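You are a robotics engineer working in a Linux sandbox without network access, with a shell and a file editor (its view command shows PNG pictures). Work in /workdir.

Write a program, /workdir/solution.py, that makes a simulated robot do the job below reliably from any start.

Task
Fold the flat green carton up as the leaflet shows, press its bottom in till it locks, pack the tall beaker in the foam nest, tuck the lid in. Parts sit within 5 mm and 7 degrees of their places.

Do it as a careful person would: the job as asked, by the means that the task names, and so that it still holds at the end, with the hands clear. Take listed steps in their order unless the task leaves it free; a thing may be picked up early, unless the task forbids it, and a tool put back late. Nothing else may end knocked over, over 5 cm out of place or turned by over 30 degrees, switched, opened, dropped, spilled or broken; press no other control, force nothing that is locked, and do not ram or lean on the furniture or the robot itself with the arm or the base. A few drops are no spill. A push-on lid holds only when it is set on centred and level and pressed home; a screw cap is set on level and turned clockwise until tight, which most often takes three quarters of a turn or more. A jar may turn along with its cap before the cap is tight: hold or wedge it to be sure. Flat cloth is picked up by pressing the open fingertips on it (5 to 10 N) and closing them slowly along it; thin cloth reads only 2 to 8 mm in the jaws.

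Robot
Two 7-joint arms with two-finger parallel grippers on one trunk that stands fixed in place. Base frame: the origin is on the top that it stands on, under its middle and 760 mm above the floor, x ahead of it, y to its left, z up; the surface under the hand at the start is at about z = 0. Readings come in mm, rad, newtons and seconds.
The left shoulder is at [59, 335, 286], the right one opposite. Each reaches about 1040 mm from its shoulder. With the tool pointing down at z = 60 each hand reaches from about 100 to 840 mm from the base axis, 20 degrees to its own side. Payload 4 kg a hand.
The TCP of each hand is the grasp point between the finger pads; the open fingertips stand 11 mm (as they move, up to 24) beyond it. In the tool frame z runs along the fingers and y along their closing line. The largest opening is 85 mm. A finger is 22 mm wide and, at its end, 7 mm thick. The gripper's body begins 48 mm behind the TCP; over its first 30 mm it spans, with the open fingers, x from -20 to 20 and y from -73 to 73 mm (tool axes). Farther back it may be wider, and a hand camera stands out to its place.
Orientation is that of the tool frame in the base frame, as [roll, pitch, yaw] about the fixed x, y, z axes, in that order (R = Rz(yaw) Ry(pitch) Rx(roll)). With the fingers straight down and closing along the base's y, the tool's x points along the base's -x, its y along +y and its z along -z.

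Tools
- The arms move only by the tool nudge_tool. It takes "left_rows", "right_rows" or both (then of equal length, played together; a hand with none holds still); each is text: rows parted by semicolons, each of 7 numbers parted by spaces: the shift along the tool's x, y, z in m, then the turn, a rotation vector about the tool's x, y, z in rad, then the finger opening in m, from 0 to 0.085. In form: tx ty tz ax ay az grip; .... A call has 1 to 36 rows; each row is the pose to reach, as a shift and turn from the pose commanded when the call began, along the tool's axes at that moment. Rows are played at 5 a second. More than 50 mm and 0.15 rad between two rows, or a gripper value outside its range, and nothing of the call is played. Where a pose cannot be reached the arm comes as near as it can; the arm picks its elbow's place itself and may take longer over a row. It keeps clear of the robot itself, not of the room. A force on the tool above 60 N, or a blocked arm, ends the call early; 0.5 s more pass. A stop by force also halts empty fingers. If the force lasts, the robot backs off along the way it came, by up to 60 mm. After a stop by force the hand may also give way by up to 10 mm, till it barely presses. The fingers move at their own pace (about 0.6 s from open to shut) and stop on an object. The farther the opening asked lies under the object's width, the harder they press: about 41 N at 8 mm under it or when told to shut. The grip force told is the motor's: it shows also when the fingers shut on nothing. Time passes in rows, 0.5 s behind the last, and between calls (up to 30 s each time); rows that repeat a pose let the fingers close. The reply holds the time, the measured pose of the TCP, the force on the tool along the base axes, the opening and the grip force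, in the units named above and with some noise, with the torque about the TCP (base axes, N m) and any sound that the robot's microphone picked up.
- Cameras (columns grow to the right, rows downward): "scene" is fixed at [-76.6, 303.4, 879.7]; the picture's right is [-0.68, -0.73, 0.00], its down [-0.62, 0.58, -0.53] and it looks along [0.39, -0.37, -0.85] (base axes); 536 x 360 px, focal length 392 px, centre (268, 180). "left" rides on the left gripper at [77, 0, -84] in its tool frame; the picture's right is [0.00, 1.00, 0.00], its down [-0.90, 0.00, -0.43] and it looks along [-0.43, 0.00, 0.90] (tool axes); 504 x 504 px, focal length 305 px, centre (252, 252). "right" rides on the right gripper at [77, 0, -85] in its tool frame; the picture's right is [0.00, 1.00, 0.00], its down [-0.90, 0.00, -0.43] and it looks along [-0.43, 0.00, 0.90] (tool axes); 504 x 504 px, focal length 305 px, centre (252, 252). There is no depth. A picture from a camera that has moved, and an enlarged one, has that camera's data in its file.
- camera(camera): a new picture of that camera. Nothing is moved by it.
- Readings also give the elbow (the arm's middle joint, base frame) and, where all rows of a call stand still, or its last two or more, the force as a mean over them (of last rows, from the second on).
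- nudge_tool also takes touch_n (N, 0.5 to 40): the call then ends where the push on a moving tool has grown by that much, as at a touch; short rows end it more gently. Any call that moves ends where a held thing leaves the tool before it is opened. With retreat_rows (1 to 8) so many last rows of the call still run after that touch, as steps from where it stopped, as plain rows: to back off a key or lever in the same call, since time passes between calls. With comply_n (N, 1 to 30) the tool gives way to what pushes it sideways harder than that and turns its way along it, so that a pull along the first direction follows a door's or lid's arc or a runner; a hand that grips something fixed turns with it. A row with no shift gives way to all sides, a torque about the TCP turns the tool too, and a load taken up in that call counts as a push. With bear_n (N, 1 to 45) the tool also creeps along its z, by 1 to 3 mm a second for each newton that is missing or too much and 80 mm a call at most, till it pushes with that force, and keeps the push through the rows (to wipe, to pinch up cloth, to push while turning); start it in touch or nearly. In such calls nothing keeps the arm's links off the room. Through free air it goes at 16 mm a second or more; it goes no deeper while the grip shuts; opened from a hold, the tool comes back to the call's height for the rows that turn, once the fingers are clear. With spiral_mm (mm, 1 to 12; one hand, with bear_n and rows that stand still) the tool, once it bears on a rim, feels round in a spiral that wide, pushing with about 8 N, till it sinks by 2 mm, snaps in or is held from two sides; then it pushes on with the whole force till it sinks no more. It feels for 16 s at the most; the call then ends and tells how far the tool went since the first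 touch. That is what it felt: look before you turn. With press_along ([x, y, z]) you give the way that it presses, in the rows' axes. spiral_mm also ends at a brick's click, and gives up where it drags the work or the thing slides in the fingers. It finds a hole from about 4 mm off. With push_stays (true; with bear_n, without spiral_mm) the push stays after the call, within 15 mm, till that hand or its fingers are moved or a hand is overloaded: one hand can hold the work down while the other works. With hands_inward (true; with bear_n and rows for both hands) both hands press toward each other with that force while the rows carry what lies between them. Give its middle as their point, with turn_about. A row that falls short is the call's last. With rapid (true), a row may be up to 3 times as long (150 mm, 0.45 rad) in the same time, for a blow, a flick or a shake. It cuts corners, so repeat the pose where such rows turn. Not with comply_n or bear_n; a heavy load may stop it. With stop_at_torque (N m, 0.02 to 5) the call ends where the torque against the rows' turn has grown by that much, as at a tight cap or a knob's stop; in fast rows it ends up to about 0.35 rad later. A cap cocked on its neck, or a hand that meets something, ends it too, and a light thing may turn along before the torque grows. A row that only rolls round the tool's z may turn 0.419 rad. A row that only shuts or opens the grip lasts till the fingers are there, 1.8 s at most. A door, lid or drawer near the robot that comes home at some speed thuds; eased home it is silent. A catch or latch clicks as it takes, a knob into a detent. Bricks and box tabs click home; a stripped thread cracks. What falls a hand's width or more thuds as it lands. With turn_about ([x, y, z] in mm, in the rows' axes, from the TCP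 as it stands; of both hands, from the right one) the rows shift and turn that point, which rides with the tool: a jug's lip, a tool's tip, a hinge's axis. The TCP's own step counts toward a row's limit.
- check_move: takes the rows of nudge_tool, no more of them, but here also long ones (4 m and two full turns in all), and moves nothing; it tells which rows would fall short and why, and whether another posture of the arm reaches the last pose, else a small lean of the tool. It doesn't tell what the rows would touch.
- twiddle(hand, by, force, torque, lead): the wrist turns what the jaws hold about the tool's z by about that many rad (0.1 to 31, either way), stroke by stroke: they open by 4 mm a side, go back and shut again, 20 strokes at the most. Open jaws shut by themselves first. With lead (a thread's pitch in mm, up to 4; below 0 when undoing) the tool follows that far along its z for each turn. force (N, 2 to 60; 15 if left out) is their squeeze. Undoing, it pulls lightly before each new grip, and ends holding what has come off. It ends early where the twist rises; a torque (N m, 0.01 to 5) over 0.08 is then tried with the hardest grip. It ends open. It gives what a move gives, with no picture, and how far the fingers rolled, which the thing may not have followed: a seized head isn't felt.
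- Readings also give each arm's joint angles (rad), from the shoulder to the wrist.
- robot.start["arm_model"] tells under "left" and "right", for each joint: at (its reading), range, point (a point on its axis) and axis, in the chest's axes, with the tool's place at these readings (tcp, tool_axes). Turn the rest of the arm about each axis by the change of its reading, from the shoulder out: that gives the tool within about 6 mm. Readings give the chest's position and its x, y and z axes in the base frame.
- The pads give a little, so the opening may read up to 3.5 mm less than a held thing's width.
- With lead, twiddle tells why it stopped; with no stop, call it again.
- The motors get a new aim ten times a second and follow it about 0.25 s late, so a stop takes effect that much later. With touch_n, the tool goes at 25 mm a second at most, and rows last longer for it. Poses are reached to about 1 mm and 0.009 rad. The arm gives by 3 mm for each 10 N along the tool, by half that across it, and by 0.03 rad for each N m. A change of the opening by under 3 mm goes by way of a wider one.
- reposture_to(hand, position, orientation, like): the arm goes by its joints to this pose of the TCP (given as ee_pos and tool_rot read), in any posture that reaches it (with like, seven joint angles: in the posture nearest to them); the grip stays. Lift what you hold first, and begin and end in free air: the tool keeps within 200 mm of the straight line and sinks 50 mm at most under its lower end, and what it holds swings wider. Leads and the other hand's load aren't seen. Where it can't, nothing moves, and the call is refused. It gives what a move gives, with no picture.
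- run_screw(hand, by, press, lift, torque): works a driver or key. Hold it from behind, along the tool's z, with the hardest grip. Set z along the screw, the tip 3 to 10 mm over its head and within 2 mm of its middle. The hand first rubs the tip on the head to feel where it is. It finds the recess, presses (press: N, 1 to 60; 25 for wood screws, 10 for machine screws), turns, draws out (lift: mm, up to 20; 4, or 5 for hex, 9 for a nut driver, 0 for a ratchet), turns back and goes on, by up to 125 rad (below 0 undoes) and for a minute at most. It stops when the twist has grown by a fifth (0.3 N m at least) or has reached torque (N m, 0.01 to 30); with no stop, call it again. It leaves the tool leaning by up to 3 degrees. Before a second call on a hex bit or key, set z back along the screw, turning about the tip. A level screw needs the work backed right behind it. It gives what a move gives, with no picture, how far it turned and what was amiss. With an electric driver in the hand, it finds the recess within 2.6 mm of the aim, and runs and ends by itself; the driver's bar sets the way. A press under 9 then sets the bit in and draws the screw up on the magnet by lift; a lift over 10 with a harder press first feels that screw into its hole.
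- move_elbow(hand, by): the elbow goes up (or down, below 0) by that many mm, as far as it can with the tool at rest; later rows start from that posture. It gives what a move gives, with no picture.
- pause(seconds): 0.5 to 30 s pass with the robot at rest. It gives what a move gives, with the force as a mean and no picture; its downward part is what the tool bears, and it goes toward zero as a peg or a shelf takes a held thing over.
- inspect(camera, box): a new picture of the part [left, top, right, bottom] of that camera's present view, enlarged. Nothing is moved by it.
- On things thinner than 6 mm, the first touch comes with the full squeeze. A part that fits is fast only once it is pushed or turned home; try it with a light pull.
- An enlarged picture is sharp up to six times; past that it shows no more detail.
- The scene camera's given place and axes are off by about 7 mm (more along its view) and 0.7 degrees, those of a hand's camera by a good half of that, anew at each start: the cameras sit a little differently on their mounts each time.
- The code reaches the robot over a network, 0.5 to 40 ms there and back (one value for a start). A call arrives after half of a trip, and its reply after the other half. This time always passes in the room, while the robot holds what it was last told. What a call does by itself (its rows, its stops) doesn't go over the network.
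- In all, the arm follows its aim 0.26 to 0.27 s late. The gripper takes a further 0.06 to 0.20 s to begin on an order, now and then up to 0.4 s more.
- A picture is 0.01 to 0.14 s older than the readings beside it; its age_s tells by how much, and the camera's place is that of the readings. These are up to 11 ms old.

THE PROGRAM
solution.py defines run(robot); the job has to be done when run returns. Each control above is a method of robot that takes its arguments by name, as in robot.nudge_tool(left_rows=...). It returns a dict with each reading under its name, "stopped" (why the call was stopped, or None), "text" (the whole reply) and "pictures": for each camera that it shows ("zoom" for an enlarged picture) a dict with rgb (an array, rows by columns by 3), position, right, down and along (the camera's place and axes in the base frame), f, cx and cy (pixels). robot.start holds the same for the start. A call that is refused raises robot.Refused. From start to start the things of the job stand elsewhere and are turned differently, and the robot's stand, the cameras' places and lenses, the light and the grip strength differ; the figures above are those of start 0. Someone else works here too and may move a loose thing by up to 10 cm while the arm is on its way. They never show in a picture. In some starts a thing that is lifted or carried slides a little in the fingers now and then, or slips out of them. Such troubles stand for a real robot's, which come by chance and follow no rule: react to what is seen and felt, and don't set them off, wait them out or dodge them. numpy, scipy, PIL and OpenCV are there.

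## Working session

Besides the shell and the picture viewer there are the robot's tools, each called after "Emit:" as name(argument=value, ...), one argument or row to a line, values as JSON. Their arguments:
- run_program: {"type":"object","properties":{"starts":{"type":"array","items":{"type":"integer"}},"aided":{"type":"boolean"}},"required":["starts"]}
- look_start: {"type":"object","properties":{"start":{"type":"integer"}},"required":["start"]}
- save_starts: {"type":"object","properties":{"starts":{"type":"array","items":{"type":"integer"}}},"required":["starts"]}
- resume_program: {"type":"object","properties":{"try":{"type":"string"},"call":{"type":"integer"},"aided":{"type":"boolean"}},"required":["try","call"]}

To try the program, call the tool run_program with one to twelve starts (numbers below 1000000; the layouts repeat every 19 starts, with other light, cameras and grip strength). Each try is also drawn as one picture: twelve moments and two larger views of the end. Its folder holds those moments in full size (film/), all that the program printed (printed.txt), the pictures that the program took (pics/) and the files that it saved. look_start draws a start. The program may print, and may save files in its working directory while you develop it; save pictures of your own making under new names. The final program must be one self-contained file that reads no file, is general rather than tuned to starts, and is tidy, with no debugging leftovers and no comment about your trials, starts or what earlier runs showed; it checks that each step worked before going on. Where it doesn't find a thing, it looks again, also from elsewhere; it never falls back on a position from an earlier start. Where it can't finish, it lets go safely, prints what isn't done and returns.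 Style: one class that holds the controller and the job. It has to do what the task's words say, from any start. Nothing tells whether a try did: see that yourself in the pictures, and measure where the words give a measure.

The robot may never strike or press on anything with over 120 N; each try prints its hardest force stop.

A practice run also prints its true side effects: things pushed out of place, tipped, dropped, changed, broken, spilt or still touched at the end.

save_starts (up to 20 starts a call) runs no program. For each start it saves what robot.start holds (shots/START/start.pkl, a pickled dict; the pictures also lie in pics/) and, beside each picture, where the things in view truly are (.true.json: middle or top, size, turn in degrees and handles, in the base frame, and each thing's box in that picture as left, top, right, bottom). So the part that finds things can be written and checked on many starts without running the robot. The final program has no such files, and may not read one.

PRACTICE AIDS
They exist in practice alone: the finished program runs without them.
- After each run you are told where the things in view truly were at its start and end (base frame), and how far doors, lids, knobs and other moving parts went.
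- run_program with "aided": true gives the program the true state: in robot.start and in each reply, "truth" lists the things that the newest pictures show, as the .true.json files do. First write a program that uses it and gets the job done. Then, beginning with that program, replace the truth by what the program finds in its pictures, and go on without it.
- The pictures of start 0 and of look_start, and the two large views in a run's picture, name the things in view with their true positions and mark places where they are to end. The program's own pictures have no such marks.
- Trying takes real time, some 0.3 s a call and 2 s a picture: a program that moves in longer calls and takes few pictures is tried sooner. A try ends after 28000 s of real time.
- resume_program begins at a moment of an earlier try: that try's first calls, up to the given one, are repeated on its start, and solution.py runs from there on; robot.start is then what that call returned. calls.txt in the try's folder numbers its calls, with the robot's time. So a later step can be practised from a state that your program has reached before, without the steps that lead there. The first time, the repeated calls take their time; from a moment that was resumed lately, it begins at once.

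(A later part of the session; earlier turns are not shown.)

```bash
cd /workdir; cat src/27_see.py src/40_run.py src/99_run.py; cat dev/harness.py dev/variant.py
```

```text
    # ------------------------------------------------------------------ what there is to see

    def standing(self):
        return self.carton.pose[2, 1] > 0.9

    def find_carton(self, views):
        """Looks for the flat carton or, once its bottom is locked, for the standing box."""
        if self.carton is not None and self.carton.angles['tongue'] > 80:
            stances = [model(spin(Z * yaw) @ shift(0, 49, 60.5) @ aimed(Y, Z), self.carton.angles) for yaw in range(0, 360, 15)]
            return self.seek('carton', views, stances, 130, 110, (4, 4, 0.2, 0.1, 0.1, 2.5))
        flat = dict(tube=4, notched=0, hook1=0, hook2=0, tongue=0, dust1=0, dust2=0, lid=0, tuck=0)
        stances = [model(spin(Z * yaw) @ shift(65, -25, 8), flat) for yaw in range(0, 360, 15)]
        return self.seek('carton', views, stances, 4, 140, (5, 5, 0.2, 0.1, 0.1, 2.5))

    def find_nest(self, views):
        stances = [model(shift(30 * Z) @ spin(Z * yaw)) for yaw in range(0, 180, 15)]
        return self.seek('nest', views, stances, 54, 90, (3, 3, 2, 2, 2, 3))

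    def find_beaker(self, views):
        """The beaker may stand, lean or lie. Once its ends are told apart it is measured anew, resting on the table."""
        stances = [model(shift(height * Z) @ spin(Z * yaw) @ spin(Y * tilt))
                   for yaw in range(0, 360, 30) for tilt, height in ((45, 50), (90, 30))]
        beaker = self.mouth_first(self.seek('beaker', views, stances + [model(shift(52 * Z))], 45, 55, (3, 3, 2, 4, 4, 4)), views)
        axis, tries = beaker.pose[:3, 2], []
        for rise in (axis[2], np.round(axis[2])):
            pose = placed(beaker.pose[:3, 3], aimed(unit(axis * [1, 1, 0]) * np.sqrt(1 - rise ** 2) + rise * Z, X + Y + Z))
            pose = shift(Z * (3 - carried(pose, SHAPES['beaker'])[:, 2].min())) @ pose
            tries.append(self.measure('beaker', model(pose), views, shift(pose[:3, 3]), (3, 3, 2, 3, 3, 3)))
        return max(tries, key=lambda thing: thing.score)

    @staticmethod
    def mouth_first(beaker, views):
        """Turns the beaker's z axis to its mouth: the other end shows an unglazed ring."""
        vote = 2 * beaker.pose[2, 2] ** 3
        for view in views:
            facing = unit((view.pose - beaker.pose)[:3, 3]) @ beaker.pose[:3, 2]
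            pixels = project(view, carried(beaker.pose, np.arange(18, 28)[:, None, None] * RING + np.sign(facing) * 46 * Z))
            if sample(view.clear, pixels).min() > 0.99:
                vote += facing * np.clip(np.median(sample(view.green, pixels).min(0)) / 0.1 - 1, -1, 1)
        beaker.pose = beaker.pose @ spin(X * 180 * (vote < 0))
        return beaker

    def find_things(self, views):
        """Finds the things that are not surely packed. What should be on the table and is not counts as a setback."""
        for kind, find, needed in (('carton', self.find_carton, 0.55), ('nest', self.find_nest, 0.55),
                                   ('beaker', self.find_beaker, 0.45)):
            if kind in self.packed and kind != self.doubted:
                continue
            thing = find(views)
            if kind in self.packed:
                self.doubted = None
                if thing.support < needed or np.linalg.norm((thing.pose - self.box(0, 0, 0))[:2, 3]) < 70:
                    continue
                self.packed.remove(kind)
            if thing.support < needed:
                raise Setback('the %s is not seen on the table' % kind)
            setattr(self, kind, thing if kind == 'carton' else thing.pose)

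    def see(self, kind, guesses, views, frame, spread, needed, loose=None):
        """The best measure of a thing from these guesses, if it has the support that is needed."""
        found = max((self.measure(kind, guess, views, frame, spread, loose) for guess in guesses),
                    key=lambda thing: thing.score)
        if found.support < needed:
            raise Setback('the %s is not seen where it was' % kind)
        return found

    def see_carton(self, views, state, *guesses):
        """Measures the carton. Each guess is a set of folds that it may have by now."""
        pose = self.carton.pose
        if state == 'held':
            pad, middle = self.aim['right'], carried(pose, (45, 15, 0))
            middle -= pad[:3, 1] * ((middle - pad[:3, 3]) @ pad[:3, 1])
            pose = shift(middle) @ aimed(pad[:3, 1], pose[:3, 1]) @ shift(-45, -15, 0)
        pivot, spread, needed, loose = {
            'lying': (0 * Y, (4, 4, 0.2, 0.1, 0.1, 2), 0.65, dict(tube=1, notched=4, hook2=4, lid=4)),
            'lifted': (-60 * Y, (2, 2, 2, 4, 2, 2), 0.55, dict(tube=3, notched=4, lid=6, dust1=6, dust2=6, tuck=6)),
            'held': ((45, 15, 0), (2, 1.2, 0.3, 0.2, 0.3, 3), 0.4,
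                     dict(tube=1.5, notched=10, hook1=5, hook2=5, tongue=5, dust1=8, dust2=5, lid=5)),
            'standing': ((0, -60, -49), (3, 0.3, 4, 0.3, 2, 0.3), 0.5, dict(tube=0.5, dust1=8, dust2=8, lid=8, tuck=8))}[state]
        guesses = [model(pose, {**self.carton.angles, **guess}) for guess in guesses or [{}]]
        self.carton = self.see('carton', guesses, views, pose @ shift(pivot), spread, needed, loose)

    def see_lock(self, view):
        """Seen from steeply above, a tongue that has not slipped under the notched flap leaves a gap at the notch."""
        strip = [[(across, -59, level) for across in range(-18, 19)] for level in range(-66, -36)]
        gap = np.median(sample(view.green, project(view, carried(self.carton.pose, strip))), 1).min()
        self.note('gap %.2f' % gap)
        if self.carton.angles['tongue'] > 25:
            self.carton.angles['tongue'] = 91 if gap > 0.25 else 60

    def see_nest(self, views, held=False):
        frame, spread, needed = ((self.aim['left'], (2, 1, 2, 1.5, 3, 1.5), 0.2) if held
                                 else (self.nest, (4, 4, 0.7, 0.7, 0.7, 3), 0.6))
        self.nest = self.see('nest', [model(self.nest)], views, frame, spread, needed).pose

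    def see_beaker(self, views, state):
        """Measures the beaker. Its glazed wall mirrors what is near, so the mouth is taken wherever that shows."""
        middle = shift(self.beaker[:3, 3])
        kind, frame, spread, needed = {'aslant': ('beaker', middle, (4, 4, 1, 3, 3, 3), 0.3),
                                       'upright': ('mouth', middle, (5, 5, 4, 0.3, 0.3, 0.3), 0.55),
                                       'held': ('mouth', self.aim['left'], (2, 0.7, 4, 1, 3, 1), 0.45)}[state]
        self.beaker = self.see(kind, [model(self.beaker)], views, frame, spread, needed).pose

    def see_packed(self, view, kind):
        """Checks that the bluish foam, or the beaker's mouth, shows as deep in the box as it should."""
        pose = self.box(0, 0, -94 if kind == 'nest' else -59, aimed(Y, Z))
        if kind == 'nest':
            foam, wall = (np.median(sample(cv2.blur(view.blue, (3, 3)), project(view, np.array(
                [self.box(across, front, up)[:3, 3] for across in range(-44, 45)])))) for front, up in ((-39, -71), (-49, -20)))
            seen = foam - wall > 0.035
        else:
            seen = self.measure('mouth', model(pose), [view], shift(pose[:3, 3]), (2, 2, 2, 0.3, 0.3, 0.3)).support > 0.3
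        setattr(self, kind, pose)
        self.packed.append(kind)
        if not seen:
            self.doubted = kind
            raise Setback('the %s is not seen in the box' % kind)

    # ------------------------------------------------------------------ the job

    def next_step(self):
        """What has to be done next, going by how things are."""
        if self.free is None:
            return self.survey
        folds = self.carton.angles
        if self.holding['right'] == 'carton':
            return self.stand_box if folds['tongue'] > 80 else self.fold_bottom
        if 'tipped beaker' in self.holding.values():
            return self.stand_beaker
        if self.holding['left']:
            return {'carton': self.open_tube, 'nest': self.insert_nest, 'beaker': self.insert_beaker}[self.holding['left']]
        if not self.standing():
            return self.pick_carton
        if 'nest' not in self.packed:
            return self.pick_nest if self.tries['flare_flaps'] else self.flare_flaps
        if 'beaker' not in self.packed:
            ready = self.beaker[2, 2] > cos(8) and self.takes_upright(self.beaker[:3, 3])
            return self.pick_beaker if ready else self.pick_tipped
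        if folds['tuck'] < 55:
            return self.bend_tuck
        if min(folds['dust1'], folds['dust2']) < 35:
            return self.fold_dust_flaps
        return self.close_lid if self.creased else self.squeeze_tuck

    def recover(self):
        """After a setback the empty hands back off and rise. If nothing is held, the table is looked over anew."""
        self.settle()
        for hand in HANDS:
            if self.holding[hand] and not self.holds(hand):
                self.holding[hand] = None
            if self.aim[hand][2, 3] > 380 and 'carton' not in self.holding.values():
                continue
            if not self.holding[hand]:
                wider = min(85, max(self.grip[hand], self.opening(hand) + 14))
                self.play({hand: [wider, wider, self.aim[hand] @ shift(-90 * Z)]}, speed=15)
            elif self.holding[hand] != 'carton':
                self.play({hand: [self.lifted(hand, self.aim[hand], 330)]}, speed=15)
        if not any(self.holding.values()):
            self.free = None

    def set_down(self, hand):
        """Lowers what a hand holds onto bare table and lets go."""
        spots = self.TABLE[30:80:4, 30:170:4].reshape(-1, 3)
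        costs = 0.05 * np.linalg.norm(spots - self.aim[hand][:3, 3], axis=1) - np.minimum(self.room(self.free, spots), 150)
        above, _ = self.choose(hand, [(cost, placed(spot + 200 * Z, self.aim[hand]), None) for cost, spot in zip(costs, spots)], 0)
        self.travel(hand, above)
        self.feel(hand, shift(-175 * Z) @ above, limit=3)
        self.holding[hand] = None

    def give_up(self):
        """Lets go safely and tells what is not done."""
        for hand in HANDS:
            if self.holding[hand]:
                self.attempt(lambda: self.set_down(hand))
        self.attempt(self.recover)
        locked = self.carton is not None and self.carton.angles['tongue'] > 80
        done = {'fold the carton and lock its bottom': locked, 'put the nest in': 'nest' in self.packed,
                'put the beaker in': 'beaker' in self.packed, 'tuck the lid in': self.finished}
        print('Not done: %s.' % '; '.join(task for task in done if not done[task]))

    def attempt(self, step):
        """Runs a step and tells whether it worked."""
        try:
            self.perform(step)
        except (Setback, self.robot.Refused, ValueError, IndexError, cv2.error) as trouble:
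            print('%s: %s' % (step.__name__.replace('_', ' '), trouble))
            return False
        return True

    def work(self):
        while not self.finished:
            step = self.next_step()
            self.tries[step.__name__] += 1
            if self.tries[step.__name__] > (9 if step == self.survey else 5):
                return self.give_up()
            if not self.attempt(step):
                self.attempt(self.recover)

    def perform(self, step):
        step()

    def note(self, tag):
        pass


def run(robot):
    Packer(robot).work()


import pickle, sys, time, traceback, copy
np.set_printoptions(precision=1, suppress=True, linewidth=200)
NAMES = {'side wall': 'tube', 'front wall': 'tube', 'other side wall': 'tube', 'notched bottom flap': 'notched',
         'first hooked bottom flap': 'hook1', 'second hooked bottom flap': 'hook2', 'bottom tongue flap': 'tongue',
         'first dust flap': 'dust1', 'second dust flap': 'dust2', 'lid': 'lid', 'tuck flap': 'tuck'}
def short(name):
    name = name[20:]
    for key, own in (('wall', 'tube'), ('notched', 'notched'), ('first hook', 'hook1'), ('second hook', 'hook2'), ('tongue', 'tongue'),
                     ('first dust', 'dust1'), ('second dust', 'dust2'), ('lid', 'lid'), ('tuck', 'tuck')):
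        if key in name: return own
LOG = None
def log(*a):
    LOG.write(' '.join(str(x) for x in a) + '\n'); LOG.flush()

class Counted:
    def __init__(s, robot, calls=0):
        s.robot, s.start, s.calls, s.Refused = robot, robot.start, calls, robot.Refused
        s.truth = robot.start.get('truth'); s.seen = {}
    def __getattr__(s, name):
        def call(**kw):
            s.calls += 1
            r = getattr(s.robot, name)(**kw)
            if 'truth' in r:
                s.truth = r['truth']
                for t in s.truth:
                    if t['name'] in ('green beaker carton', 'foam nest', 'tall beaker'):
                        old = s.seen.get(t['name']); s.seen[t['name']] = (s.calls, t['centre'], t['yaw'], t['tilt'])
                        if old and max(old[1][2], t['centre'][2]) < 66 and np.linalg.norm(np.subtract(old[1], t['centre'])) > 9:
                            log('      JUMP', t['name'][-6:], old, s.seen[t['name']], name)
            if name not in ('camera', 'inspect'):
                extra = [l[:190] for l in r['text'].split('\n') if not l.startswith(('left_', 'right_', 't:', 'chest', 'stops so far')) and 'joints allow' not in l and name != 'move_elbow' and 'as much as was asked' not in l]
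                if extra or name == 'reposture_to': log('      call', s.calls, name, extra)
            return r
        return call

class Dev(Packer):
    def thing(s, name):
        return next((t for t in s.robot.truth or [] if t['name'] == name), None)
    def true_angles(s):
        return {short(t['name']): t['now'] for t in (s.robot.truth or [])[::-1] if t['name'].startswith('green beaker carton ')}
    def true_carton(s):
        b, f, n = (s.thing('green beaker carton' + k) for k in ('', ' front wall', ' notched bottom flap'))
        if b and b['tilt'] <= 1 and b['centre'][2] < 3:
            return shift(b['centre'][:2], 0) @ spin(Z * b['yaw']) @ shift(97.3, 0, 8)
        if b and b['tilt'] >= 86 and b['centre'][2] < 66:
            a = s.true_angles().get('tube', 90)
            return shift(b['centre']) @ spin(Z * b['yaw']) @ spin(X * 90) @ shift(98 * cos(a), 0, 98.3 * sin(a))
        if f and n:
            v = unit(f['axis']); return shift(f['centre']) @ aimed(np.cross(n['axis'], v), v) @ shift(1.7 * Y)
    def note(s, tag):
        if not s.robot.truth: return
        b = s.thing('green beaker carton'); f = s.thing('green beaker carton front wall')
        log('   ', tag, 'c%d t%.0f' % (s.robot.calls, s.reading['t']), ' '.join('%s=%.0f' % kv for kv in sorted(s.true_angles().items()) if abs(kv[1]) > 2),
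            b and (b['centre'], b['yaw'], b['tilt']), 'F', s.force('left'), s.force('right'), 'op', s.opening('left'), s.opening('right'),
            *[(k[5:], t['centre'], t['tilt']) for k in ('foam nest', 'tall beaker') for t in [s.thing(k)] if t and k[5:] in tag])
    def record(s, kind, views, *args, **kw):
        if not hasattr(s, 'count'): s.count = 0
        slim = [{k: (cv2.imencode('.png', x)[1] if k == 'rgb' else x) for k, x in vars(v).items() if k not in ('green', 'blue', 'light', 'clear', 'contrast', 'evidence')} for v in views]
        state = {k: copy.deepcopy(getattr(s, k)) for k in ('carton', 'nest', 'beaker', 'correction', 'table_colour', 'aim', 'grip')}
        pickle.dump(dict(kind=kind, views=slim, args=args, kw=kw, state=state, truth=s.robot.truth and s.robot.truth[::-1], step=s.step, pose=s.true_carton(), angles=s.true_angles()),
                    open('see_%03d_%s.pkl' % (s.robot.calls, kind), 'wb'))
    def look(s, hand):
        view = Packer.look(s, hand)
        s.truths = getattr(s, 'truths', []) + list(s.robot.truth or [])
        return view
    def true_nest(s):
        t = s.thing('foam nest'); return t and shift(t['centre']) @ spin(Z * t['yaw'])
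    def true_beaker(s):
        t = s.thing('tall beaker'); return t and shift(t['centre']) @ spin(Y * t['tilt'])
    def measure(s, *a, **k):
        f = Packer.measure(s, *a, **k); s.scores.append('%.2f/%.0f' % (f.support, f.score)); return f
    def seek(s, *a, **k):
        f = Packer.seek(s, *a, **k); s.scores.append('%.2f' % f.support); return f
    def compare(s, kind, method, views, *a, **kw):
        s.robot.truth = s.truths[::-1] if s.robot.truth is not None else None
        s.record(kind, views, *a, **kw); s.scores = []
        before = copy.deepcopy(s.carton.pose if kind == 'carton' else getattr(s, kind, None))
        try: return method(s, views, *a, **kw)
        finally:
            out = []
            if kind != 'things': out += ['moved', (inverse(before) @ (s.carton.pose if kind == 'carton' else getattr(s, kind)))[:3, 3].round()]
            if kind in ('things', 'carton') and s.carton is not None:
                if s.true_carton() is not None:
                    d = inverse(s.true_carton()) @ s.carton.pose; out += ['err', d[:3, 3], turn_of(d).round()]
                t = s.true_angles()
                out += ['%s=%.0f' % (k, v) + ('(%.0f)' % t[k] if abs(t.get(k, v) - v) > 5 else '') for k, v in s.carton.angles.items()
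                        if abs(t.get(k, v) - v) > 5 or any(k in g for g in a[1:])]
            if kind in ('things', 'nest') and s.nest is not None and s.true_nest() is not None:
                out += ['nest', (s.nest - s.true_nest())[:3, 3], round((heading(s.nest[:3, 0]) - heading(s.true_nest()[:3, 0]) + 90) % 180 - 90), round(angle_between(s.nest[:3, 2], Z)), s.thing('foam nest')['tilt']]
            if kind in ('things', 'beaker') and s.beaker is not None and s.true_beaker() is not None:
                out += ['beaker', (s.beaker - s.true_beaker())[:3, 3], round(angle_between(s.beaker[:3, 2], Z)), s.thing('tall beaker')['tilt']]
            log('    see c%d' % s.robot.calls, kind[:4], *a[:1], *kw, *s.scores, *out); s.truths = []
    def find_things(s, views): s.compare('things', Packer.find_things, views)
    def see_carton(s, views, *a, **kw): s.compare('carton', Packer.see_carton, views, *a, **kw)
    def see_nest(s, views, *a, **kw): s.compare('nest', Packer.see_nest, views, *a, **kw)
    def see_beaker(s, views, *a, **kw): s.compare('beaker', Packer.see_beaker, views, *a, **kw)
    def play(s, steps, **kw):
        why = Packer.play(s, steps, **kw)
        if why and 'short' in why: log('      SHORT', [(h, s.joints(h).round(2).tolist(), s.measured(h)[:3, 3]) for h in steps])
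        return why
    def plan_pick(s, ways):
        out = Packer.plan_pick(s, ways); log('    plan', out); return out
    def perform(s, step):
        s.step = name = step.__name__
        pickle.dump({k: v for k, v in vars(s).items() if k not in ('robot', 'truths') and not callable(v)} | dict(calls=s.robot.calls, truth=s.robot.truth), open('ckpt_%03d_%s.pkl' % (s.robot.calls, name), 'wb'))
        log(name, 'call', s.robot.calls, 't', s.reading['t'])
        if name == UNTIL or (s.setbacks >= MOST and name != 'recover'): raise KeyboardInterrupt
        try: step()
        except Exception as e:
            if not isinstance(e, (Setback, s.robot.Refused)): log(traceback.format_exc())
            log('SETBACK c%d' % s.robot.calls, str(e)[:200]); s.note('fail nest beaker'); s.setbacks += 1; raise

def run(robot):
    global LOG
    LOG = open('log.txt', 'w')
    if RESUME:
        state = pickle.load(open('/workdir/runs/' + RESUME, 'rb'))
        p = Dev.__new__(Dev); p.robot = Counted(robot, state.pop('calls')); p.robot.truth = state.pop('truth'); vars(p).update(state)
        if 't' in robot.start and 'left_ee_pos' in robot.start: p.reading = robot.start
        p.tries[p.step] -= 1
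    else:
        p = Dev(Counted(robot))
    p.setbacks = 0; p.truths = []; p.scores = []
    variant(p)
    try: p.work()
    except KeyboardInterrupt: pass
    except Exception as e: log(traceback.format_exc()); print(repr(e)[:200])
    if p.finished and p.robot.truth:
        p.note('closed'); p.reading = p.robot.pause(seconds=15); p.look('left')
    p.note('end nest beaker'); log('FINISHED' if p.finished else 'UNFINISHED', p.reading['t'])
def variant(p):
    pass
```

```bash
cd /workdir; sed -n 1,290p src/30_job.py
```

```text
    # ------------------------------------------------------------------ the flat carton

    def survey(self):
        """Looks over the table with both hands from four sides each, from other places each time."""
        offset = np.array([(0, 0, 0), (-50, 70, 0), (40, -70, 0)])[(self.tries['survey'] - 1) % 3]
        targets, views = {'left': offset + (360, 270, 0), 'right': offset + (350, -80, 0)}, []
        outward = {'left': 1, 'right': -1}
        wound = {hand: -outward[hand] * np.sign(self.joints(hand)[6]) for hand in HANDS}
        for yaw, ahead, aside, distance in ((115, 0, 0, 385), (70, 18, 0, 340), (25, 0, 0, 400), (-20, 0, 15, 350)):
            poses = {hand: shift(targets[hand]) @ spin([-aside * outward[hand], ahead, 0]) @ shift(Z * distance)
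                     @ downward(heading(targets[hand] - self.shoulder(hand)) + yaw * wound[hand]) for hand in HANDS}
            if not views:
                for hand in HANDS:
                    self.travel(hand, poses[hand], 85, height=360)
            self.play({hand: [pose] for hand, pose in poses.items()})
            for hand in HANDS:
                self.raise_elbow(hand)
            self.reading = self.robot.pause(seconds=0.5)
            views += [self.look(hand) for hand in HANDS]
        for hand, own in zip(HANDS, (views[::2], views[1::2])):
            if hand not in self.table_colour:
                self.balance(own)
            if self.misfit[hand] > 0.25:
                self.calibrate([self.develop(view) for view in own])
        if max(self.misfit.values()) > 0.35 and self.tries['survey'] < 3:
            raise Setback('the pictures do not fit together')
        self.find_things([self.develop(view) for view in views])
        self.free = self.free_table(views)
        if self.standing():
            self.travel('right', self.PARK['right'])

    @staticmethod
    def leg_grip(pose, side, tilt):
        """The hand on the edges of the notched flap's inner leg, its fingertips just over the table."""
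        spot = carried(pose, (-40.2, -119.5 + 0.2 * max(0, tilt), 0))
        return (shift(spot[:2], 1.4 + 11 * sin(abs(tilt))) @ spin(Z * heading(pose[:3, 0])) @ spin(X * tilt)
                @ aimed(-Z, side * X) @ shift(-24 * Z))

    def plan_pick(self, ways):
        """The grip on the flat carton and which of these ways it should be slid before."""
        pose, options = self.carton.pose, []
        rim = carried(pose, [np.r_[a + (b - a) * part, 0] for a, b in zip(self.FOOTPRINT, np.roll(self.FOOTPRINT, 1, 0))
                             for part in (0, 1 / 3, 2 / 3)])
        for way in ways:
            length = np.linalg.norm(way)
            swept = self.room(self.free, rim + np.linspace(0, 1, 9)[:, None, None] * way)
            crowding = np.maximum(0, np.minimum(swept[0], 12) - swept).max(0).sum()
            for side, tilt in itertools.product((1, -1), (0, -8, 8, -15, 15, -22, 22)):
                cost = 30 * (length > 0) + 0.3 * length + 5 * crowding + 0.1 * tilt ** 2 + 15 * (side < 0)
                options.append((cost, shift(way) @ self.leg_grip(pose, side, tilt), (way, side, tilt)))
        return self.choose('left', options, 48)[1]

    def slide_carton(self, way):
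        """Slides the flat carton with two fingertips pressed on it."""
        pose, options = self.carton.pose, []
        for spot, yaw, lean in itertools.product(((-45, 0), (-100, 0), (-100, 70), (0, 0)), range(0, 360, 45),
                                                 (0, 12, 24)):
            middle = carried(pose, (*spot, 0)) * [1, 1, 0]
            tool = shift(middle) @ downward(yaw) @ spin(Y * lean) @ shift(-tip_reach(60) * Z)
            if self.in_reach('left', shift(way) @ tool):
                options.append((lean + 0.3 * np.hypot(spot[0] + 45, spot[1]), tool, None))
        tool, _ = self.choose('left', options, 60, height=200)
        self.travel('left', shift(Z * 25) @ tool, 60, height=200)
        if not self.feel('left', shift(-2 * Z) @ tool, limit=4, speed=3):
            raise Setback('the fingertips did not meet the carton')
        self.move('left', shift(way) @ self.aim['left'], speed=10, bear_n=5,
                  press_along=(-tool[2, :3]).tolist())
        self.settle()
        self.move('left', shift(Z * 120) @ self.aim['left'])
        self.carton.pose = shift(way) @ pose

    def inspect_flat(self):
        """Looks at the flat carton from above and measures where it lies."""
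        middle = carried(self.carton.pose, (-45, 0, 0))
        options = [(abs(lean) + 0.1 * angle_between(downward(yaw)[:3, 0], self.aim['left'][:3, 0]),
                    self.viewpoint(middle, spin(Y * lean)[:3, :3] @ -Z, downward(yaw)[:3, 1], 380), None)
                   for yaw in range(0, 360, 45) for lean in (0, 15, 30)]
        self.travel('left', self.choose('left', options, 85, height=200)[0], 85, height=200)
        self.see_carton([self.look('left')], 'lying')

    def grasp(self, hand, kind):
        self.move(hand, *[self.WIDTHS[kind][0]] * 3)
        self.holding[hand] = kind
        if not self.holds(hand):
            raise Setback('the fingers did not get the %s' % kind)

    def holds(self, hand):
        """Whether the hand still has what it took. The carton's wall is too thin to be felt, so it is looked for."""
        if hand == 'right' and self.holding[hand] == 'carton':
            return (self.look(hand).evidence['carton'] > 0).mean() > 0.035
        _, least, most = self.WIDTHS[self.holding[hand]]
        return least < self.opening(hand) < most

    def pick_carton(self):
        self.travel('right', self.AIR @ shift(-30, 200, 110) @ spin(X * 45) @ aimed(-Y, Z), 70)
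        ways = [np.array([x, y, 0.]) for x in range(-90, 240, 15) for y in range(-90, 91, 30)]
        for attempt in range(4):
            way, side, tilt = self.plan_pick(ways if attempt < 3 else [np.zeros(3)])
            if not way.any():
                break
            self.slide_carton(way)
            self.inspect_flat()
        self.travel('left', shift(Z * 70) @ self.leg_grip(self.carton.pose, side, tilt), 48, height=200)
        self.settle()
        self.see_carton([self.look('left')], 'lying')
        grip = self.leg_grip(self.carton.pose, side, tilt)
        self.arrive('left', shift(Z * 14) @ grip, speed=20)
        if self.feel('left', shift(Z * 0.5) @ grip, limit=5):
            raise Setback('the fingers met something over the table')
        self.grasp('left', 'carton')
        held = inverse(self.carton.pose) @ self.aim['left']
        self.move('left', shift(Z * 60) @ self.aim['left'], speed=15)
        self.move('left', self.lifted('left', grip, 415), speed=35)
        goal = self.AIR @ shift(-60 * Y) @ spin(9 * X) @ shift(60 * Y) @ held
        self.raise_elbow('left')
        self.travel('left', placed((390, 110, 420), self.AIR @ held), lead=0.4)
        self.move('left', goal, turn=5)
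        self.carton.pose = self.AIR.copy()
        self.carton.angles.update(tube=10, notched=9)

    # ------------------------------------------------------------------ the tube and its bottom

    def entry(self, across, depth, level, pitch, opening):
        """The right hand with the tip of its lower pad so deep in the tube's open end."""
        return (self.carton.pose @ shift(across, 60 - depth, level) @ spin(X * pitch)
                @ aimed(-Y, Z) @ shift(0, opening / 2, -tip_reach(opening)), opening)

    def open_tube(self):
        """The right hand pries the tube open with a finger, slides it into the corner, which squares it, and grips."""
        self.travel('right', *self.entry(-30, -85, 90, 16, 70), height=480)
        self.settle()
        views = [self.look('right')]
        self.move('right', self.entry(-30, -70, 25, 16, 70), speed=25)
        self.settle()
        self.see_carton(views + [self.look('right')], 'lifted')
        self.move('right', self.entry(-30, -35, 20, 35, 36), speed=20)
        self.arrive('right', self.entry(-30, -10, 3, 35, 36)[0], speed=10)
        self.move('right', self.entry(-30, 0, -5, 35, 36), self.entry(-30, 26, -21, 35, 36), speed=5)
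        self.move('right', *(self.entry(-30, 32 * cos(pitch), -2.5 - 32 * sin(pitch), pitch, 8 + 40 * sin(pitch))
                             for pitch in (28, 21, 14, 7, 0)), speed=5, turn=3.6)
        self.move('right', self.entry(-30, 60, -2.5, 0, 6), self.entry(30, 60, -2.5, 0, 6), speed=7)
        self.move('right', self.entry(38, 60, -2, 0, 5), speed=3)
        self.feel('right', self.entry(45.5, 60, -2, 0, 5), limit=3, speed=1.5)
        self.move('right', 0, 0, 0)
        self.see_carton([self.look(hand) for hand in HANDS], 'held', dict(tube=89, dust1=-15), dict(tube=20))
        if self.carton.angles['tube'] < 75:
            self.carton.angles.update(tube=10, dust1=0)
            raise Setback('the tube did not open')
        self.holding.update(left=None, right='carton')
        self.move('left', 44, 44)
        self.move('left', shift(0, 55, 35) @ self.aim['left'], speed=20)
        self.carton.angles.update(notched=3)

    def poke(self, across, out, level):
        """The left hand's shut fingers pointing at the bottom, their tip so far out of it."""
        return self.carton.pose @ shift(across, -60 - out - 23.5, level) @ aimed(Y, X)

    def check_bottom(self, *guesses):
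        """Measures the held carton from its bottom end and turns it back if it has moved in the grip."""
        views = [self.look('right')]
        for pose in (self.poke(0, 115, -70), self.poke(0, 85, 35) @ spin(Y * -38)):
            self.move('left', (pose, 0), speed=30)
            self.settle()
            views.append(self.look('left'))
        self.see_carton(views, 'held', *guesses)
        self.see_lock(views[-1])
        self.move('left', self.poke(0, 115, 10), speed=30)
        if np.linalg.norm(turn_of(inverse(self.AIR) @ self.carton.pose)) > 5:
            self.move('right', self.AIR @ inverse(self.carton.pose) @ self.aim['right'], speed=10, turn=3)
            self.carton.pose = self.AIR.copy()

    def fold_notched(self):
        """Pushes the notched flap into the tube in line with the right hand's grip, then creases it from its middle."""
        arc = [self.poke(36 * np.clip((135 - angle) / 30, 0, 1), radius * cos(angle), 11 - radius * sin(angle))
               for angle in range(0, 136, 15) for radius in [38 if angle < 110 else 32]]
        self.move('left', self.poke(36, 115, 22), self.poke(36, 46, 22), speed=30)
        self.move('left', *arc[:6])
        self.move('left', *arc[6:8], speed=4)
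        self.move('left', *arc[8:], arc[-1], arc[-1], speed=10)
        self.note('notched')
        self.move('left', self.poke(0, 0, -40), self.poke(0, 80, -40), speed=20)

    def fold_hook(self, side):
        arc = [self.poke(side * (59 - 32 * sin(angle) - 14 * np.clip(angle / 60 - 1, 0, 1)), 32 * cos(angle), -76)
               for angle in range(0, 166, 15)]
        self.move('left', self.poke(side * 72, 78, -76), self.poke(side * 72, 32, -76), speed=25)
        self.move('left', *arc, arc[-1], arc[-1], speed=8)
        self.reading = self.robot.pause(seconds=5)
        self.note('hook')
        self.move('left', arc[-3], arc[-5], self.poke(side * 18, 78, -76), speed=20)

    def press_tongue(self, depth):
        """Folds the tongue over the hooked flaps and presses the bottom in until the tab slips under the notch.

        A rub to the side squares the tube, whose walls may pinch the notched flap.
        Tells whether the tongue got past the hooked flaps."""
        arc = [self.poke(12, 48 * cos(angle), 48 * sin(angle) - 108) for angle in range(0, 91, 10)]
        self.move('left', self.poke(12, 85, -118), self.poke(12, 48, -118), speed=25)
        if self.feel('left', *arc[:5], limit=8, speed=4):
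            self.note('jam')
            self.move('left', self.poke(12, 85, -118), speed=15)
            return False
        self.note('t40')
        self.move('left', *arc[5:], speed=8)
        self.feel('left', self.poke(12, -depth, -60), limit=12, speed=3)
        self.note('tongue')
        self.move('left', *(shift(self.carton.pose[:3, 0] * aside) @ self.aim['left'] for aside in (4, 0)), speed=0.8)
        self.note('rubbed')
        self.move('left', self.poke(12, 40, -60), speed=15)
        return True

    def square_tube(self):
        """Turns the carton back in the right hand's grip, so that the finger inside holds the tube square again."""
        turned = turn_of(inverse(self.carton.pose) @ self.aim['right'] @ inverse(aimed(-Y, Z)))[2]
        self.move('left', self.poke(-76, 70, -20), self.poke(-76, -12, -20), speed=20)
        self.feel('left', self.poke(np.clip(turned, 1, 5) - 60, -12, -20), limit=7, speed=2)
        self.note('squared %.1f' % turned)
        self.move('left', self.poke(-76, -12, -20), self.poke(-76, 70, -20), speed=20)

    def fold_bottom(self):
        """Folds the four flaps in the leaflet's order, each until it is seen to stay."""
        self.travel('left', self.poke(0, 130, 0), 0)
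        self.check_bottom()
        presses, passed = [24, 24, 22, 20, 18], True
        for _ in range(10):
            folds = self.carton.angles
            if folds['tongue'] > 80:
                return
            slack = [side for side, name in ((1, 'hook1'), (-1, 'hook2')) if folds[name] < (74 if passed else 180)]
            if folds['notched'] < 65:
                self.fold_notched()
                self.check_bottom(*(dict(notched=angle) for angle in (40, 96, 165)))
            elif slack and folds['tongue'] < 25:
                for side in slack:
                    self.fold_hook(side)
                passed = True
                self.check_bottom(*(dict(notched=notched, hook1=one, hook2=other)
                                    for notched, one, other in ((95, 90, 90), (120, 90, 150), (95, 40, 90), (95, 90, 40))))
            elif presses:
                if passed and folds['tongue'] > 25:
                    self.square_tube()
                    self.check_bottom()
                passed = self.press_tongue(presses.pop())
                self.check_bottom(dict(notched=100, hook1=84, hook2=84, tongue=60 if passed else 10),
                                  dict(notched=91, hook1=91, hook2=91, tongue=91))
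        if self.carton.angles['tongue'] <= 80:
            raise Setback('the bottom did not lock')

    def box_spots(self, spots):
        """Looks at the table once more and gives each spot a cost as a place for the box."""
        self.travel('left', self.viewpoint(np.array([385, 185, 0]), (0, -0.35, -1), downward(90)[:3, 1], 440), 85)
        self.settle()
        free = np.minimum(self.free, self.free_table([self.look('left')]))
        footprint = np.array([(x, y, 0) for x in np.linspace(-56, 56, 15) for y in np.linspace(-51, 51, 15)])
        room = self.room(free, spots[:, None] + footprint).min(1)
        self.note('room %s' % [np.int32(r) for r in (room.max(), self.room(self.free, spots[:, None] + footprint).min(1).max())])
        costs = 0.05 * abs(spots - [385, 210, 0]).sum(1) - np.minimum(room, 40) - 4 * np.minimum(room, 10)
        for thing in (self.nest, self.beaker):
            costs += 0.5 * np.maximum(0, 180 - np.linalg.norm((spots - thing[:3, 3])[:, :2], axis=1))
        return costs

    def stand_box(self):
        """Sets the box down on bare table, its front to the left."""
        held = inverse(self.carton.pose) @ self.aim['right']
        spots = np.array([(x, y, 0) for x in range(340, 431, 15) for y in range(65, 290, 5)], float)
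        boxes = [shift(spot + [0, 49, 60.5]) @ aimed(Y, Z) for spot in spots]
        options = [(cost, shift(Z * 15) @ box @ held, box) for cost, box in zip(self.box_spots(spots), boxes)]
        above, box = self.choose('right', options, 0, wanted=0.1)
        self.travel('left', shift(Y * (box[1, 3] - 250)) @ self.PARK['left'], 85, height=400)
        self.travel('right', placed((350, min(20, box[1, 3] - 170), 390), above), lead=0.35)
        self.move('right', *(self.lifted('right', shift(-back * Y) @ above, 200 + back, 708) for back in (120, 80, 40, 0)),
                  speed=30)
        self.arrive('right', above, speed=20)
        self.feel('right', shift(-20 * Z) @ above, limit=2, speed=3)
        self.note('down')
        self.holding['right'] = None
        self.carton.pose = box
        self.move('right', 16, 16)
        free = shift(14 * X) @ self.aim['right']
        lean = spin(unit(np.cross(Z, self.shoulder('right') - free[:3, 3])) * 14)
        self.move('right', free, 50, placed(free[:3, 3] + 30 * Z, lean @ free), placed(free[:3, 3] + 95 * Z, lean @ free),
                  placed(free[:3, 3] + 170 * Z, lean @ lean @ free), speed=15, turn=5)
        self.travel('right', self.PARK['right'], 85, height=380)
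        self.carton.angles.update(tube=90, notched=90, hook1=90, hook2=90, tongue=90, dust1=-8)
        self.inspect_box()

    # ------------------------------------------------------------------ packing

    def box(self, across, front, up, turn=None):
```

```bash
cd /workdir; sed -n 291,540p src/30_job.py
```

```text
        """A pose over the standing box, from the middle of its rim. The fingers point down and close front to back."""
        return self.carton.pose @ shift(across, 60.5 + up, front - 49) @ (aimed(-Y, -Z) if turn is None else turn)

    def inspect_box(self, *guesses):
        """Looks into the standing box from its front."""
        pose = self.carton.pose
        self.travel('left', self.viewpoint(self.box(0, 0, 0)[:3, 3], pose[:3, :3] @ [0, -1, -0.5],
                                           downward(heading(pose[:3, 2]))[:3, 1], 300), 85)
        self.settle()
        view = self.look('left')
        self.see_carton([view], 'standing', *guesses)
        return view

    def overlook(self, turn):
        """Looks straight down into the box past what the left hand holds, with the tool turned this way."""
        self.travel('left', placed((*self.box(0, 0, 0)[:2, 3], 430), turn) @ shift(-self.MOUNT[:3, 3]), height=340)
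        self.settle()
        return self.look('left')

    def flare_flaps(self):
        """Bends both dust flaps outward at once by opening the hand between them."""
        turn = aimed(-Y, -X)
        self.travel('left', self.box(0, 10, 120, turn), 40)
        self.move('left', self.box(0, 10, -8, turn), speed=25)
        self.move('left', 55, 65, 75, 85, 85)
        self.reading = self.robot.pause(seconds=3)
        self.note('flare')
        self.move('left', 40, 40, self.box(0, 10, 130, turn), speed=25)
        self.inspect_box(dict(dust1=-16, dust2=-16))

    def nest_grip(self, side, roll, lean):
        return self.nest @ shift(0, side * 37.2, 8) @ spin(Y * lean) @ aimed(-Z, -Y * side * roll) @ shift(-23 * Z)

    def pick_nest(self):
        """Takes the nest by its wall, one finger in the hole."""
        options = [(abs(way[2]) * 2, self.nest_grip(*way), way)
                   for way in itertools.product((1, -1), (1,), (0, -10, 10, -20, 20, -30, 30))]
        grip, way = self.choose('left', options, 42, ignore=('nest',), height=self.CRUISE)
        self.travel('left', shift(Z * 110) @ grip, 42)
        self.settle()
        self.see_nest([self.look('left')])
        grip = self.nest_grip(*way)
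        self.arrive('left', shift(Z * 30) @ grip, speed=25)
        if self.feel('left', grip, limit=5):
            raise Setback('a finger landed on the nest')
        self.grasp('left', 'nest')
        self.held = inverse(self.aim['left']) @ self.nest @ spin(Z * (90 - 90 * way[0]))
        self.held[1, 3] = np.copysign(37.2, self.held[1, 3])
        self.move('left', shift(Z * 40) @ self.aim['left'], speed=15)

    def insert_nest(self):
        """Lowers the nest into the box, its front edge first, as far as the fingers go and lets it slide down."""
        def over(front, up, tilt):
            return self.box(0, front, up, spin(X * tilt) @ aimed(Y, Z)) @ inverse(self.held)

        view = self.overlook(over(0, 0, 0))
        self.nest = self.aim['left'] @ self.held
        self.see_nest([view], held=True)
        self.held = inverse(self.aim['left']) @ self.nest
        body = np.vstack([SHAPES['nest'] * 1.03 + Z * height for height in (-24, 24)])
        self.see_carton([self.develop(view, carried(self.nest, body))], 'standing')
        self.move('left', over(25, 160, 6), over(12, 75, 6), speed=20)
        self.arrive('left', over(12, 47, 6), speed=10)
        self.move('left', over(12, 35, 6), over(-0.5, 34, 6), speed=5)
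        self.note('nest')
        self.feel('left', over(-0.5, 24.5, 6), over(3.5, 23.5, 6), over(3, 14, 6), over(0.5, 4, 2), over(0, -8, 0), limit=4, speed=3)
        self.note('nest in')
        self.nest = self.aim['left'] @ self.held
        if self.nest[2, 3] > 122:
            raise Setback('the nest caught on the rim')
        self.holding['left'] = None
        self.move('left', 40, 40, 40)
        self.move('left', shift(Z * 120) @ self.aim['left'], speed=25)
        self.see_packed(self.inspect_box(), 'nest')

    def beaker_grip(self, yaw):
        return shift(self.beaker[:2, 3], self.beaker[2, 3] + 43) @ downward(yaw)

    def takes_upright(self, spot):
        """Whether the left hand can take a beaker that stands on this spot from above."""
        return all(self.in_reach('left', shift(spot[:2], height) @ downward(0)) for height in (70, 270))

    def tipped_grip(self, slant, roll):
        """Across the tipped beaker, the tool so many degrees from its axis."""
        axis = self.beaker[:3, 2]
        across = unit(np.cross(axis, Z + 1e-3 * X))
        return (shift(carried(self.beaker, 10 * Z)) @ spin(across * slant) @ aimed(-axis, across * roll)
                @ shift(-10 * Z))

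    def pick_tipped(self):
        """Takes a beaker that is tipped, or too far off for the left hand, from its side.

        The nearer hand tries first, then they take turns."""
        hand = HANDS[(int(self.beaker[1, 3] < -20) + self.tries['pick_tipped'] - 1) % 2]
        self.travel(HANDS[hand == 'left'], self.PARK[HANDS[hand == 'left']], 85)
        options = [(abs(slant - 45) + 3 * max(0, slant - 60) + 15 * (roll < 0), self.tipped_grip(slant, roll), (slant, roll))
                   for slant in (30, 40, 50, 60, 70, 80, 90) for roll in (1, -1)]
        grip, way = self.choose(hand, options, 85, ignore=('beaker',), height=self.CRUISE)
        self.travel(hand, grip @ shift(-110 * Z), 85)
        self.settle()
        self.see_beaker([self.look(hand)], 'aslant')
        grip = self.tipped_grip(*way)
        self.arrive(hand, grip @ shift(-55 * Z), speed=20)
        if self.feel(hand, grip, limit=5):
            raise Setback('a finger met something beside the beaker')
        self.grasp(hand, 'tipped beaker')
        self.note('tipped beaker')
        self.held = inverse(self.aim[hand]) @ self.beaker
        self.move(hand, shift(Z * 20) @ self.aim[hand] @ shift(-20 * Z), speed=10)

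    def stand_beaker(self):
        """Stands the beaker on a free spot that the left hand reaches."""
        hand = HANDS[bool(self.holding['right'])]
        spots = self.TABLE[30:76:3, 30:140:3].reshape(-1, 3)
        room = np.minimum(self.room(self.free, spots), np.linalg.norm((spots - self.box(0, 0, 0)[:3, 3])[:, :2], axis=1) - 130)
        costs = -2 * np.minimum(room, 50) + 0.05 * np.linalg.norm(spots - [300, 0, 0], axis=1)
        places = [(costs[k], shift(spots[k] + 54 * Z) @ spin(Z * yaw) @ inverse(self.held), None)
                  for k in [k for k in np.argsort(costs) if self.takes_upright(spots[k])][:40] for yaw in range(0, 360, 30)]
        options = [option for option in places if self.in_reach(hand, shift(Z * 30) @ option[1] @ shift(-80 * Z))]
        place, _ = self.choose(hand, options, 85, ignore=('beaker',), height=260)
        self.travel(hand, shift(Z * 25) @ place, height=260)
        self.settle()
        self.feel(hand, shift(-16 * Z) @ place, limit=3, speed=3)
        self.beaker = self.aim[hand] @ self.held
        self.note('stood beaker')
        self.holding[hand] = None
        self.move(hand, 85, 85, 85)
        self.move(hand, self.aim[hand] @ shift(-75 * Z), speed=20)
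        self.settle()
        self.see_beaker([self.look(hand)], 'aslant')
        if hand == 'right':
            self.travel(hand, self.PARK[hand])

    def pick_beaker(self):
        options = [(0.05 * angle_between(downward(yaw)[:3, 0], Y), self.beaker_grip(yaw), yaw) for yaw in range(0, 360, 30)]
        grip, yaw = self.choose('left', options, 80, ignore=('beaker',), height=self.CRUISE)
        self.travel('left', shift(Z * 110) @ grip, 80)
        self.settle()
        self.beaker = shift(self.beaker[:3, 3])
        self.see_beaker([self.look('left')], 'upright')
        grip = self.beaker_grip(yaw)
        self.arrive('left', shift(Z * 25) @ grip, speed=25)
        if self.feel('left', grip, limit=4):
            raise Setback('a finger landed on the beaker')
        self.grasp('left', 'beaker')
        self.held = inverse(self.aim['left']) @ self.beaker
        self.held[1, 3] = 0
        self.move('left', shift(Z * 30) @ self.aim['left'], speed=15)

    def insert_beaker(self):
        """Lowers the beaker into the nest until it stands on the floor of the hole."""
        turn = downward(heading(self.carton.pose[:3, 2]) - 45)
        view = self.overlook(turn)
        self.beaker = self.aim['left'] @ self.held
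        self.see_beaker([view], 'held')
        self.held = inverse(self.aim['left']) @ self.beaker
        self.see_carton([self.develop(view, carried(self.beaker, SHAPES['beaker'] * 1.05))], 'standing')
        foot = carried(self.held, -46 * Z)

        def over(height, front=0):
            return placed((*self.box(0, front, 0)[:2, 3], height), turn) @ shift(-foot)

        self.move('left', over(255, 25), over(170, 14), over(75, 14), speed=20)
        self.arrive('left', over(62), speed=10)
        touched = self.feel('left', over(2), limit=5)
        self.note('beaker %s' % touched)
        if not touched or carried(self.aim['left'], foot)[2] > 28:
            raise Setback('the beaker did not come to stand in the nest')
        self.holding['left'] = None
        self.move('left', 66, 66, 66)
        self.move('left', shift(Z * 140) @ self.aim['left'], speed=20)
        self.see_packed(self.inspect_box(), 'beaker')

    # ------------------------------------------------------------------ the lid

    def at_crease(self, lid, tool, out, opening, aside=0):
        """Fingertips so far from the tuck's crease; lid and tool rise by these angles from the box's front."""
        def towards(angle):
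            return Z * cos(angle) + Y * sin(angle)

        spot = towards(lid) * 98 + towards(tool) * (out + tip_reach(opening)) + towards(tool + 90) * aside
        return self.box(0, -49, 0, shift(spot) @ aimed(-towards(tool), towards(tool + 90))), opening

    def bend_tuck(self):
        """Pinches the tuck and swings the lid back under it, which bends it far enough to be squeezed."""
        lid = 90 - self.carton.angles['lid']
        tool = lid - self.carton.angles['tuck']
        self.travel('left', *self.at_crease(lid, tool, 45, 36), height=260)
        self.move('left', self.at_crease(lid, tool, 11, 36), speed=10)
        self.move('left', 0, 0, 0)
        self.note('pinch')
        self.move('left', *(self.at_crease(lid + (150 - lid) * part, tool + (0 - tool) * part, 11, 0)
                            for part in np.linspace(0, 1, 12)), speed=15)
        self.reading = self.robot.pause(seconds=6)
        self.note('bent')
        self.move('left', self.at_crease(140, 15, 11, 0), self.at_crease(128, 32, 11, 0), speed=10)
        self.move('left', self.at_crease(128, 32, 11, 30), self.at_crease(128, 32, 70, 30), speed=15)
        self.inspect_box(dict(lid=-35, tuck=84), {})

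    def squeeze_tuck(self):
        """Brings the lid upright and rolls the bent tuck flat against it, so that it stays folded beyond square."""
        def claw(lid, down, opening, middle=8.5):
            return self.at_crease(lid, lid, -down, opening, -middle)

        lid = 90 - self.carton.angles['lid']
        self.travel('left', *claw(lid, -35, 42))
        self.move('left', claw(lid, 10, 42), speed=12)
        self.move('left', 30, *(claw(angle, 10, 30) for angle in np.linspace(lid, 89.5, 5)), speed=10)
        self.note('upright')
        for step in ((10, 23), (10, 16), (21, 16), (24, 11, 5), (26, 5, 2), (26, 0, 1), (26, 0, 1)):
            self.play({'left': [claw(89.5, *step)] * 3}, speed=3)
            self.note('%s/%.1f' % (step, self.opening('left')))
        doubled = 1.8 < self.opening('left') < 6
        self.move('left', claw(90, 26, 20, 6), claw(94, 24, 50, 14), claw(100, 18, 50, 14), claw(100, -40, 50, 14), speed=12)
        self.carton.pose = self.carton.pose @ shift(4 * Z)
        self.inspect_box(dict(lid=-6, tuck=99 if doubled else 84), dict(lid=-30))
        self.creased = doubled

    def fold_dust_flaps(self):
        for side, name in ((1, 'dust1'), (-1, 'dust2')):
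            if self.carton.angles[name] < 35:
                self.fold_dust_flap(side)
        self.inspect_box(*(dict(dust1=one, dust2=other) for one, other in ((53, 53), (53, 0), (0, 53))))

    def fold_dust_flap(self, side):
        turn = aimed(-Y, -X)
        arc = [self.box(side * (60 - 30 * sin(angle) - 14 * np.clip(angle / 40 - 1.5, 0, 1)), 15,
                        30 * cos(angle) + 23.5, turn) for angle in (0, 20, 40, 60, 80, 95, 108, 108)]
        self.move('left', (self.box(side * 82, 15, 100, turn), 0), self.box(side * 82, 15, 54, turn), speed=25)
        self.move('left', *arc, speed=12)
        self.move('left', self.box(side * 15, 15, 100, turn), speed=25)

    def close_lid(self):
        """Pushes the lid over until the tuck has gone in behind the front wall."""
        lid = 90 - self.carton.angles['lid']

        def push(angle):
            return self.box(0, 75 * cos(angle) - 49 - 7 - 14 * sin(angle) ** 2, 75 * sin(angle) + 24.5)

        behind = push(lid + 12)
        self.travel('left', shift(Z * 70) @ behind, 0, height=290)
        self.move('left', *(push(angle) for angle in np.arange(lid + 12, 15, -10)), speed=15)
        self.note('lid')
        stopped = self.feel('left', push(10), push(-7), limit=6, speed=2)
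        self.reading = self.robot.pause(seconds=4)
        self.note('shut %s' % stopped)
        self.move('left', shift(Z * 80) @ self.aim['left'], speed=20)
        self.inspect_box(dict(lid=89, tuck=96, dust1=89, dust2=89), dict(lid=72, tuck=80, dust1=75, dust2=75),
                         dict(lid=46, tuck=70, dust1=58, dust2=58))
        self.finished = self.creased = self.carton.angles['lid'] > 81
```

```bash
cd /workdir; ls runs | tail -20; cat tmp/mv.py | head -40; grep -H SETBACK runs/047*/log.txt; grep -H FINISHED runs/047*/log.txt; ls runs/047_start2025; cat runs/047_start2025/log.txt | cut -c1-200 | head -70
```

```text
043_start2019
043_start2020
044_start2017
045_start2017
046_start2013
046_start2015
046_start2017
046_start2019
047_start2021
047_start2022
047_start2023
047_start2024
047_start2025
047_start2026
047_start2027
047_start2028
047_start2029
047_start2030
047_start2031
047_start2032
import re,sys,glob
# large moves, large errors and low supports in the logs
for f in sorted(glob.glob('runs/%s_start*/log.txt'%sys.argv[1]),key=lambda f:int(f.split('start')[1].split('/')[0])):
    step=''
    for l in open(f):
        if re.match(r'[a-z_]+ call',l): step=l.split()[0]
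        if not l.startswith('    see'): continue
        why=''
        for key,lim in (('moved',8),('err',2.6),('nest',2.6),('beaker',2.6)):
            m=re.search(key+r' \[([^\]]*)\]',l)
            if m and max(abs(float(x)) for x in m.group(1).split())>lim: why+=key[0]
        s=re.findall(r'(0\.\d\d)/(\d+)',l)
        if s and float(max(s,key=lambda x:int(x[1]))[0])<0.55: why+='s'
        if why: print(f.split('start')[1].split('/')[0],step,why,re.sub(r' +',' ',l.strip()).replace('[ ','[').replace('. ',' ').replace('.]',']')[4:int(sys.argv[2]) if sys.argv[2:] else 130])
runs/047_start2029/log.txt:SETBACK c161 the nest caught on the rim
runs/047_start2021/log.txt:FINISHED 427.0
runs/047_start2022/log.txt:FINISHED 436.5
runs/047_start2023/log.txt:FINISHED 450.4
runs/047_start2024/log.txt:FINISHED 425.9
runs/047_start2025/log.txt:FINISHED 423.8
runs/047_start2026/log.txt:FINISHED 442.2
runs/047_start2027/log.txt:FINISHED 403.4
runs/047_start2028/log.txt:FINISHED 414.1
runs/047_start2029/log.txt:FINISHED 427.9
runs/047_start2030/log.txt:FINISHED 423.8
runs/047_start2031/log.txt:FINISHED 436.2
runs/047_start2032/log.txt:FINISHED 471.1
calls.txt
ckpt_000_survey.pkl
ckpt_019_pick_carton.pkl
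ckpt_034_open_tube.pkl
ckpt_055_fold_bottom.pkl
ckpt_108_stand_box.pkl
ckpt_130_flare_flaps.pkl
ckpt_138_pick_nest.pkl
ckpt_150_insert_nest.pkl
ckpt_165_pick_beaker.pkl
ckpt_174_insert_beaker.pkl
ckpt_188_bend_tuck.pkl
ckpt_198_fold_dust_flaps.pkl
ckpt_207_squeeze_tuck.pkl
ckpt_223_close_lid.pkl
film
film.png
log.txt
pics
printed.txt
see_019_things.pkl
see_025_carton.pkl
see_040_carton.pkl
see_053_carton.pkl
see_063_carton.pkl
see_077_carton.pkl
see_093_carton.pkl
see_107_carton.pkl
see_130_carton.pkl
see_138_carton.pkl
see_144_nest.pkl
see_154_carton.pkl
see_154_nest.pkl
see_165_carton.pkl
see_168_beaker.pkl
see_177_beaker.pkl
see_177_carton.pkl
see_188_carton.pkl
see_198_carton.pkl
see_207_carton.pkl
see_223_carton.pkl
see_232_carton.pkl
solution.py
survey call 0 t 0.0
    see c19 thin 0.98 0.99 0.84 0.87/278 0.87/278
pick_carton call 19 t 17.8
    plan (array([0., 0., 0.]), 1, 0)
    see c25 cart lying 0.95/93 moved [-0. -1.  0.]
open_tube call 34 t 59.0
    see c40 cart lifted 0.96/349 moved [ 1. -1. -7.]
    see c53 cart held 0.59/32 0.30/9 moved [ 1. -1.  0.] tube=90 dust1=-15
fold_bottom call 55 t 85.7
    see c63 cart held 0.76/187 moved [-1. -1. -0.]
    see c77 cart held 0.60/107 0.62/110 0.64/118 moved [ 2. -1.  1.] notched=91
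    see c93 cart held 0.67/131 0.63/111 0.58/102 0.60/109 moved [-1.  2.  0.] notched=88 hook1=91 hook2=91
    see c107 cart held 0.59/92 0.75/111 moved [-0. -1. -0.] notched=88 hook1=91 hook2=91 tongue=91
stand_box call 108 t 175.4
    see c130 cart standing 0.92/204 moved [ 2.  0. -2.]
flare_flaps call 130 t 229.1
    see c138 cart standing 0.91/199 moved [ 1. -0.  2.] dust1=-18 dust2=-17
pick_nest call 138 t 245.0
    see c144 nest 0.95/108 moved [-0. -1. -0.]
insert_nest call 150 t 267.1
    see c154 nest held 0.53/15 moved [ 0. -1.  1.]
    see c154 cart standing 0.77/89 moved [ 1.  0. -0.]
    see c165 cart standing 0.90/197 moved [-1. -0. -0.]
pick_beaker call 165 t 296.3
    see c168 beak upright 0.90/40 moved [-0.  0.  1.]
insert_beaker call 174 t 308.5
    see c177 beak held 0.86/28 moved [ 1.  0. -0.]
    see c177 cart standing 0.86/159 moved [ 1. -0. -0.]
    see c188 cart standing 0.93/213 moved [-5.  0. -3.]
bend_tuck call 188 t 329.4
    see c198 cart standing 0.95/195 0.76/140 moved [-0.  0. -2.] lid=-38 tuck=84
fold_dust_flaps call 198 t 356.7
      call 202 nudge_tool ['heard: thud, thud, thud']
    see c207 cart standing 0.96/157 0.66/85 0.77/111 moved [-0.  0.  0.] dust1=53 dust2=53
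squeeze_tuck call 207 t 372.0
      call 214 nudge_tool ['stopped in row 3 (left hand): the held thing left the tool; the commanded pose is now the measured one']
      call 216 nudge_tool ['stopped in row 4 (left hand): the held thing left the tool; the commanded pose is now the measured one']
    see c223 cart standing 0.82/129 0.82/129 moved [ 0. -0. -1.] lid=-11 tuck=88
close_lid call 223 t 399.8
    see c232 cart standing 0.92/56 0.90/56 0.88/56 moved [ 1.  0. -2.] dust1=89 dust2=89 lid=86 tuck=95
FINISHED 423.8
```

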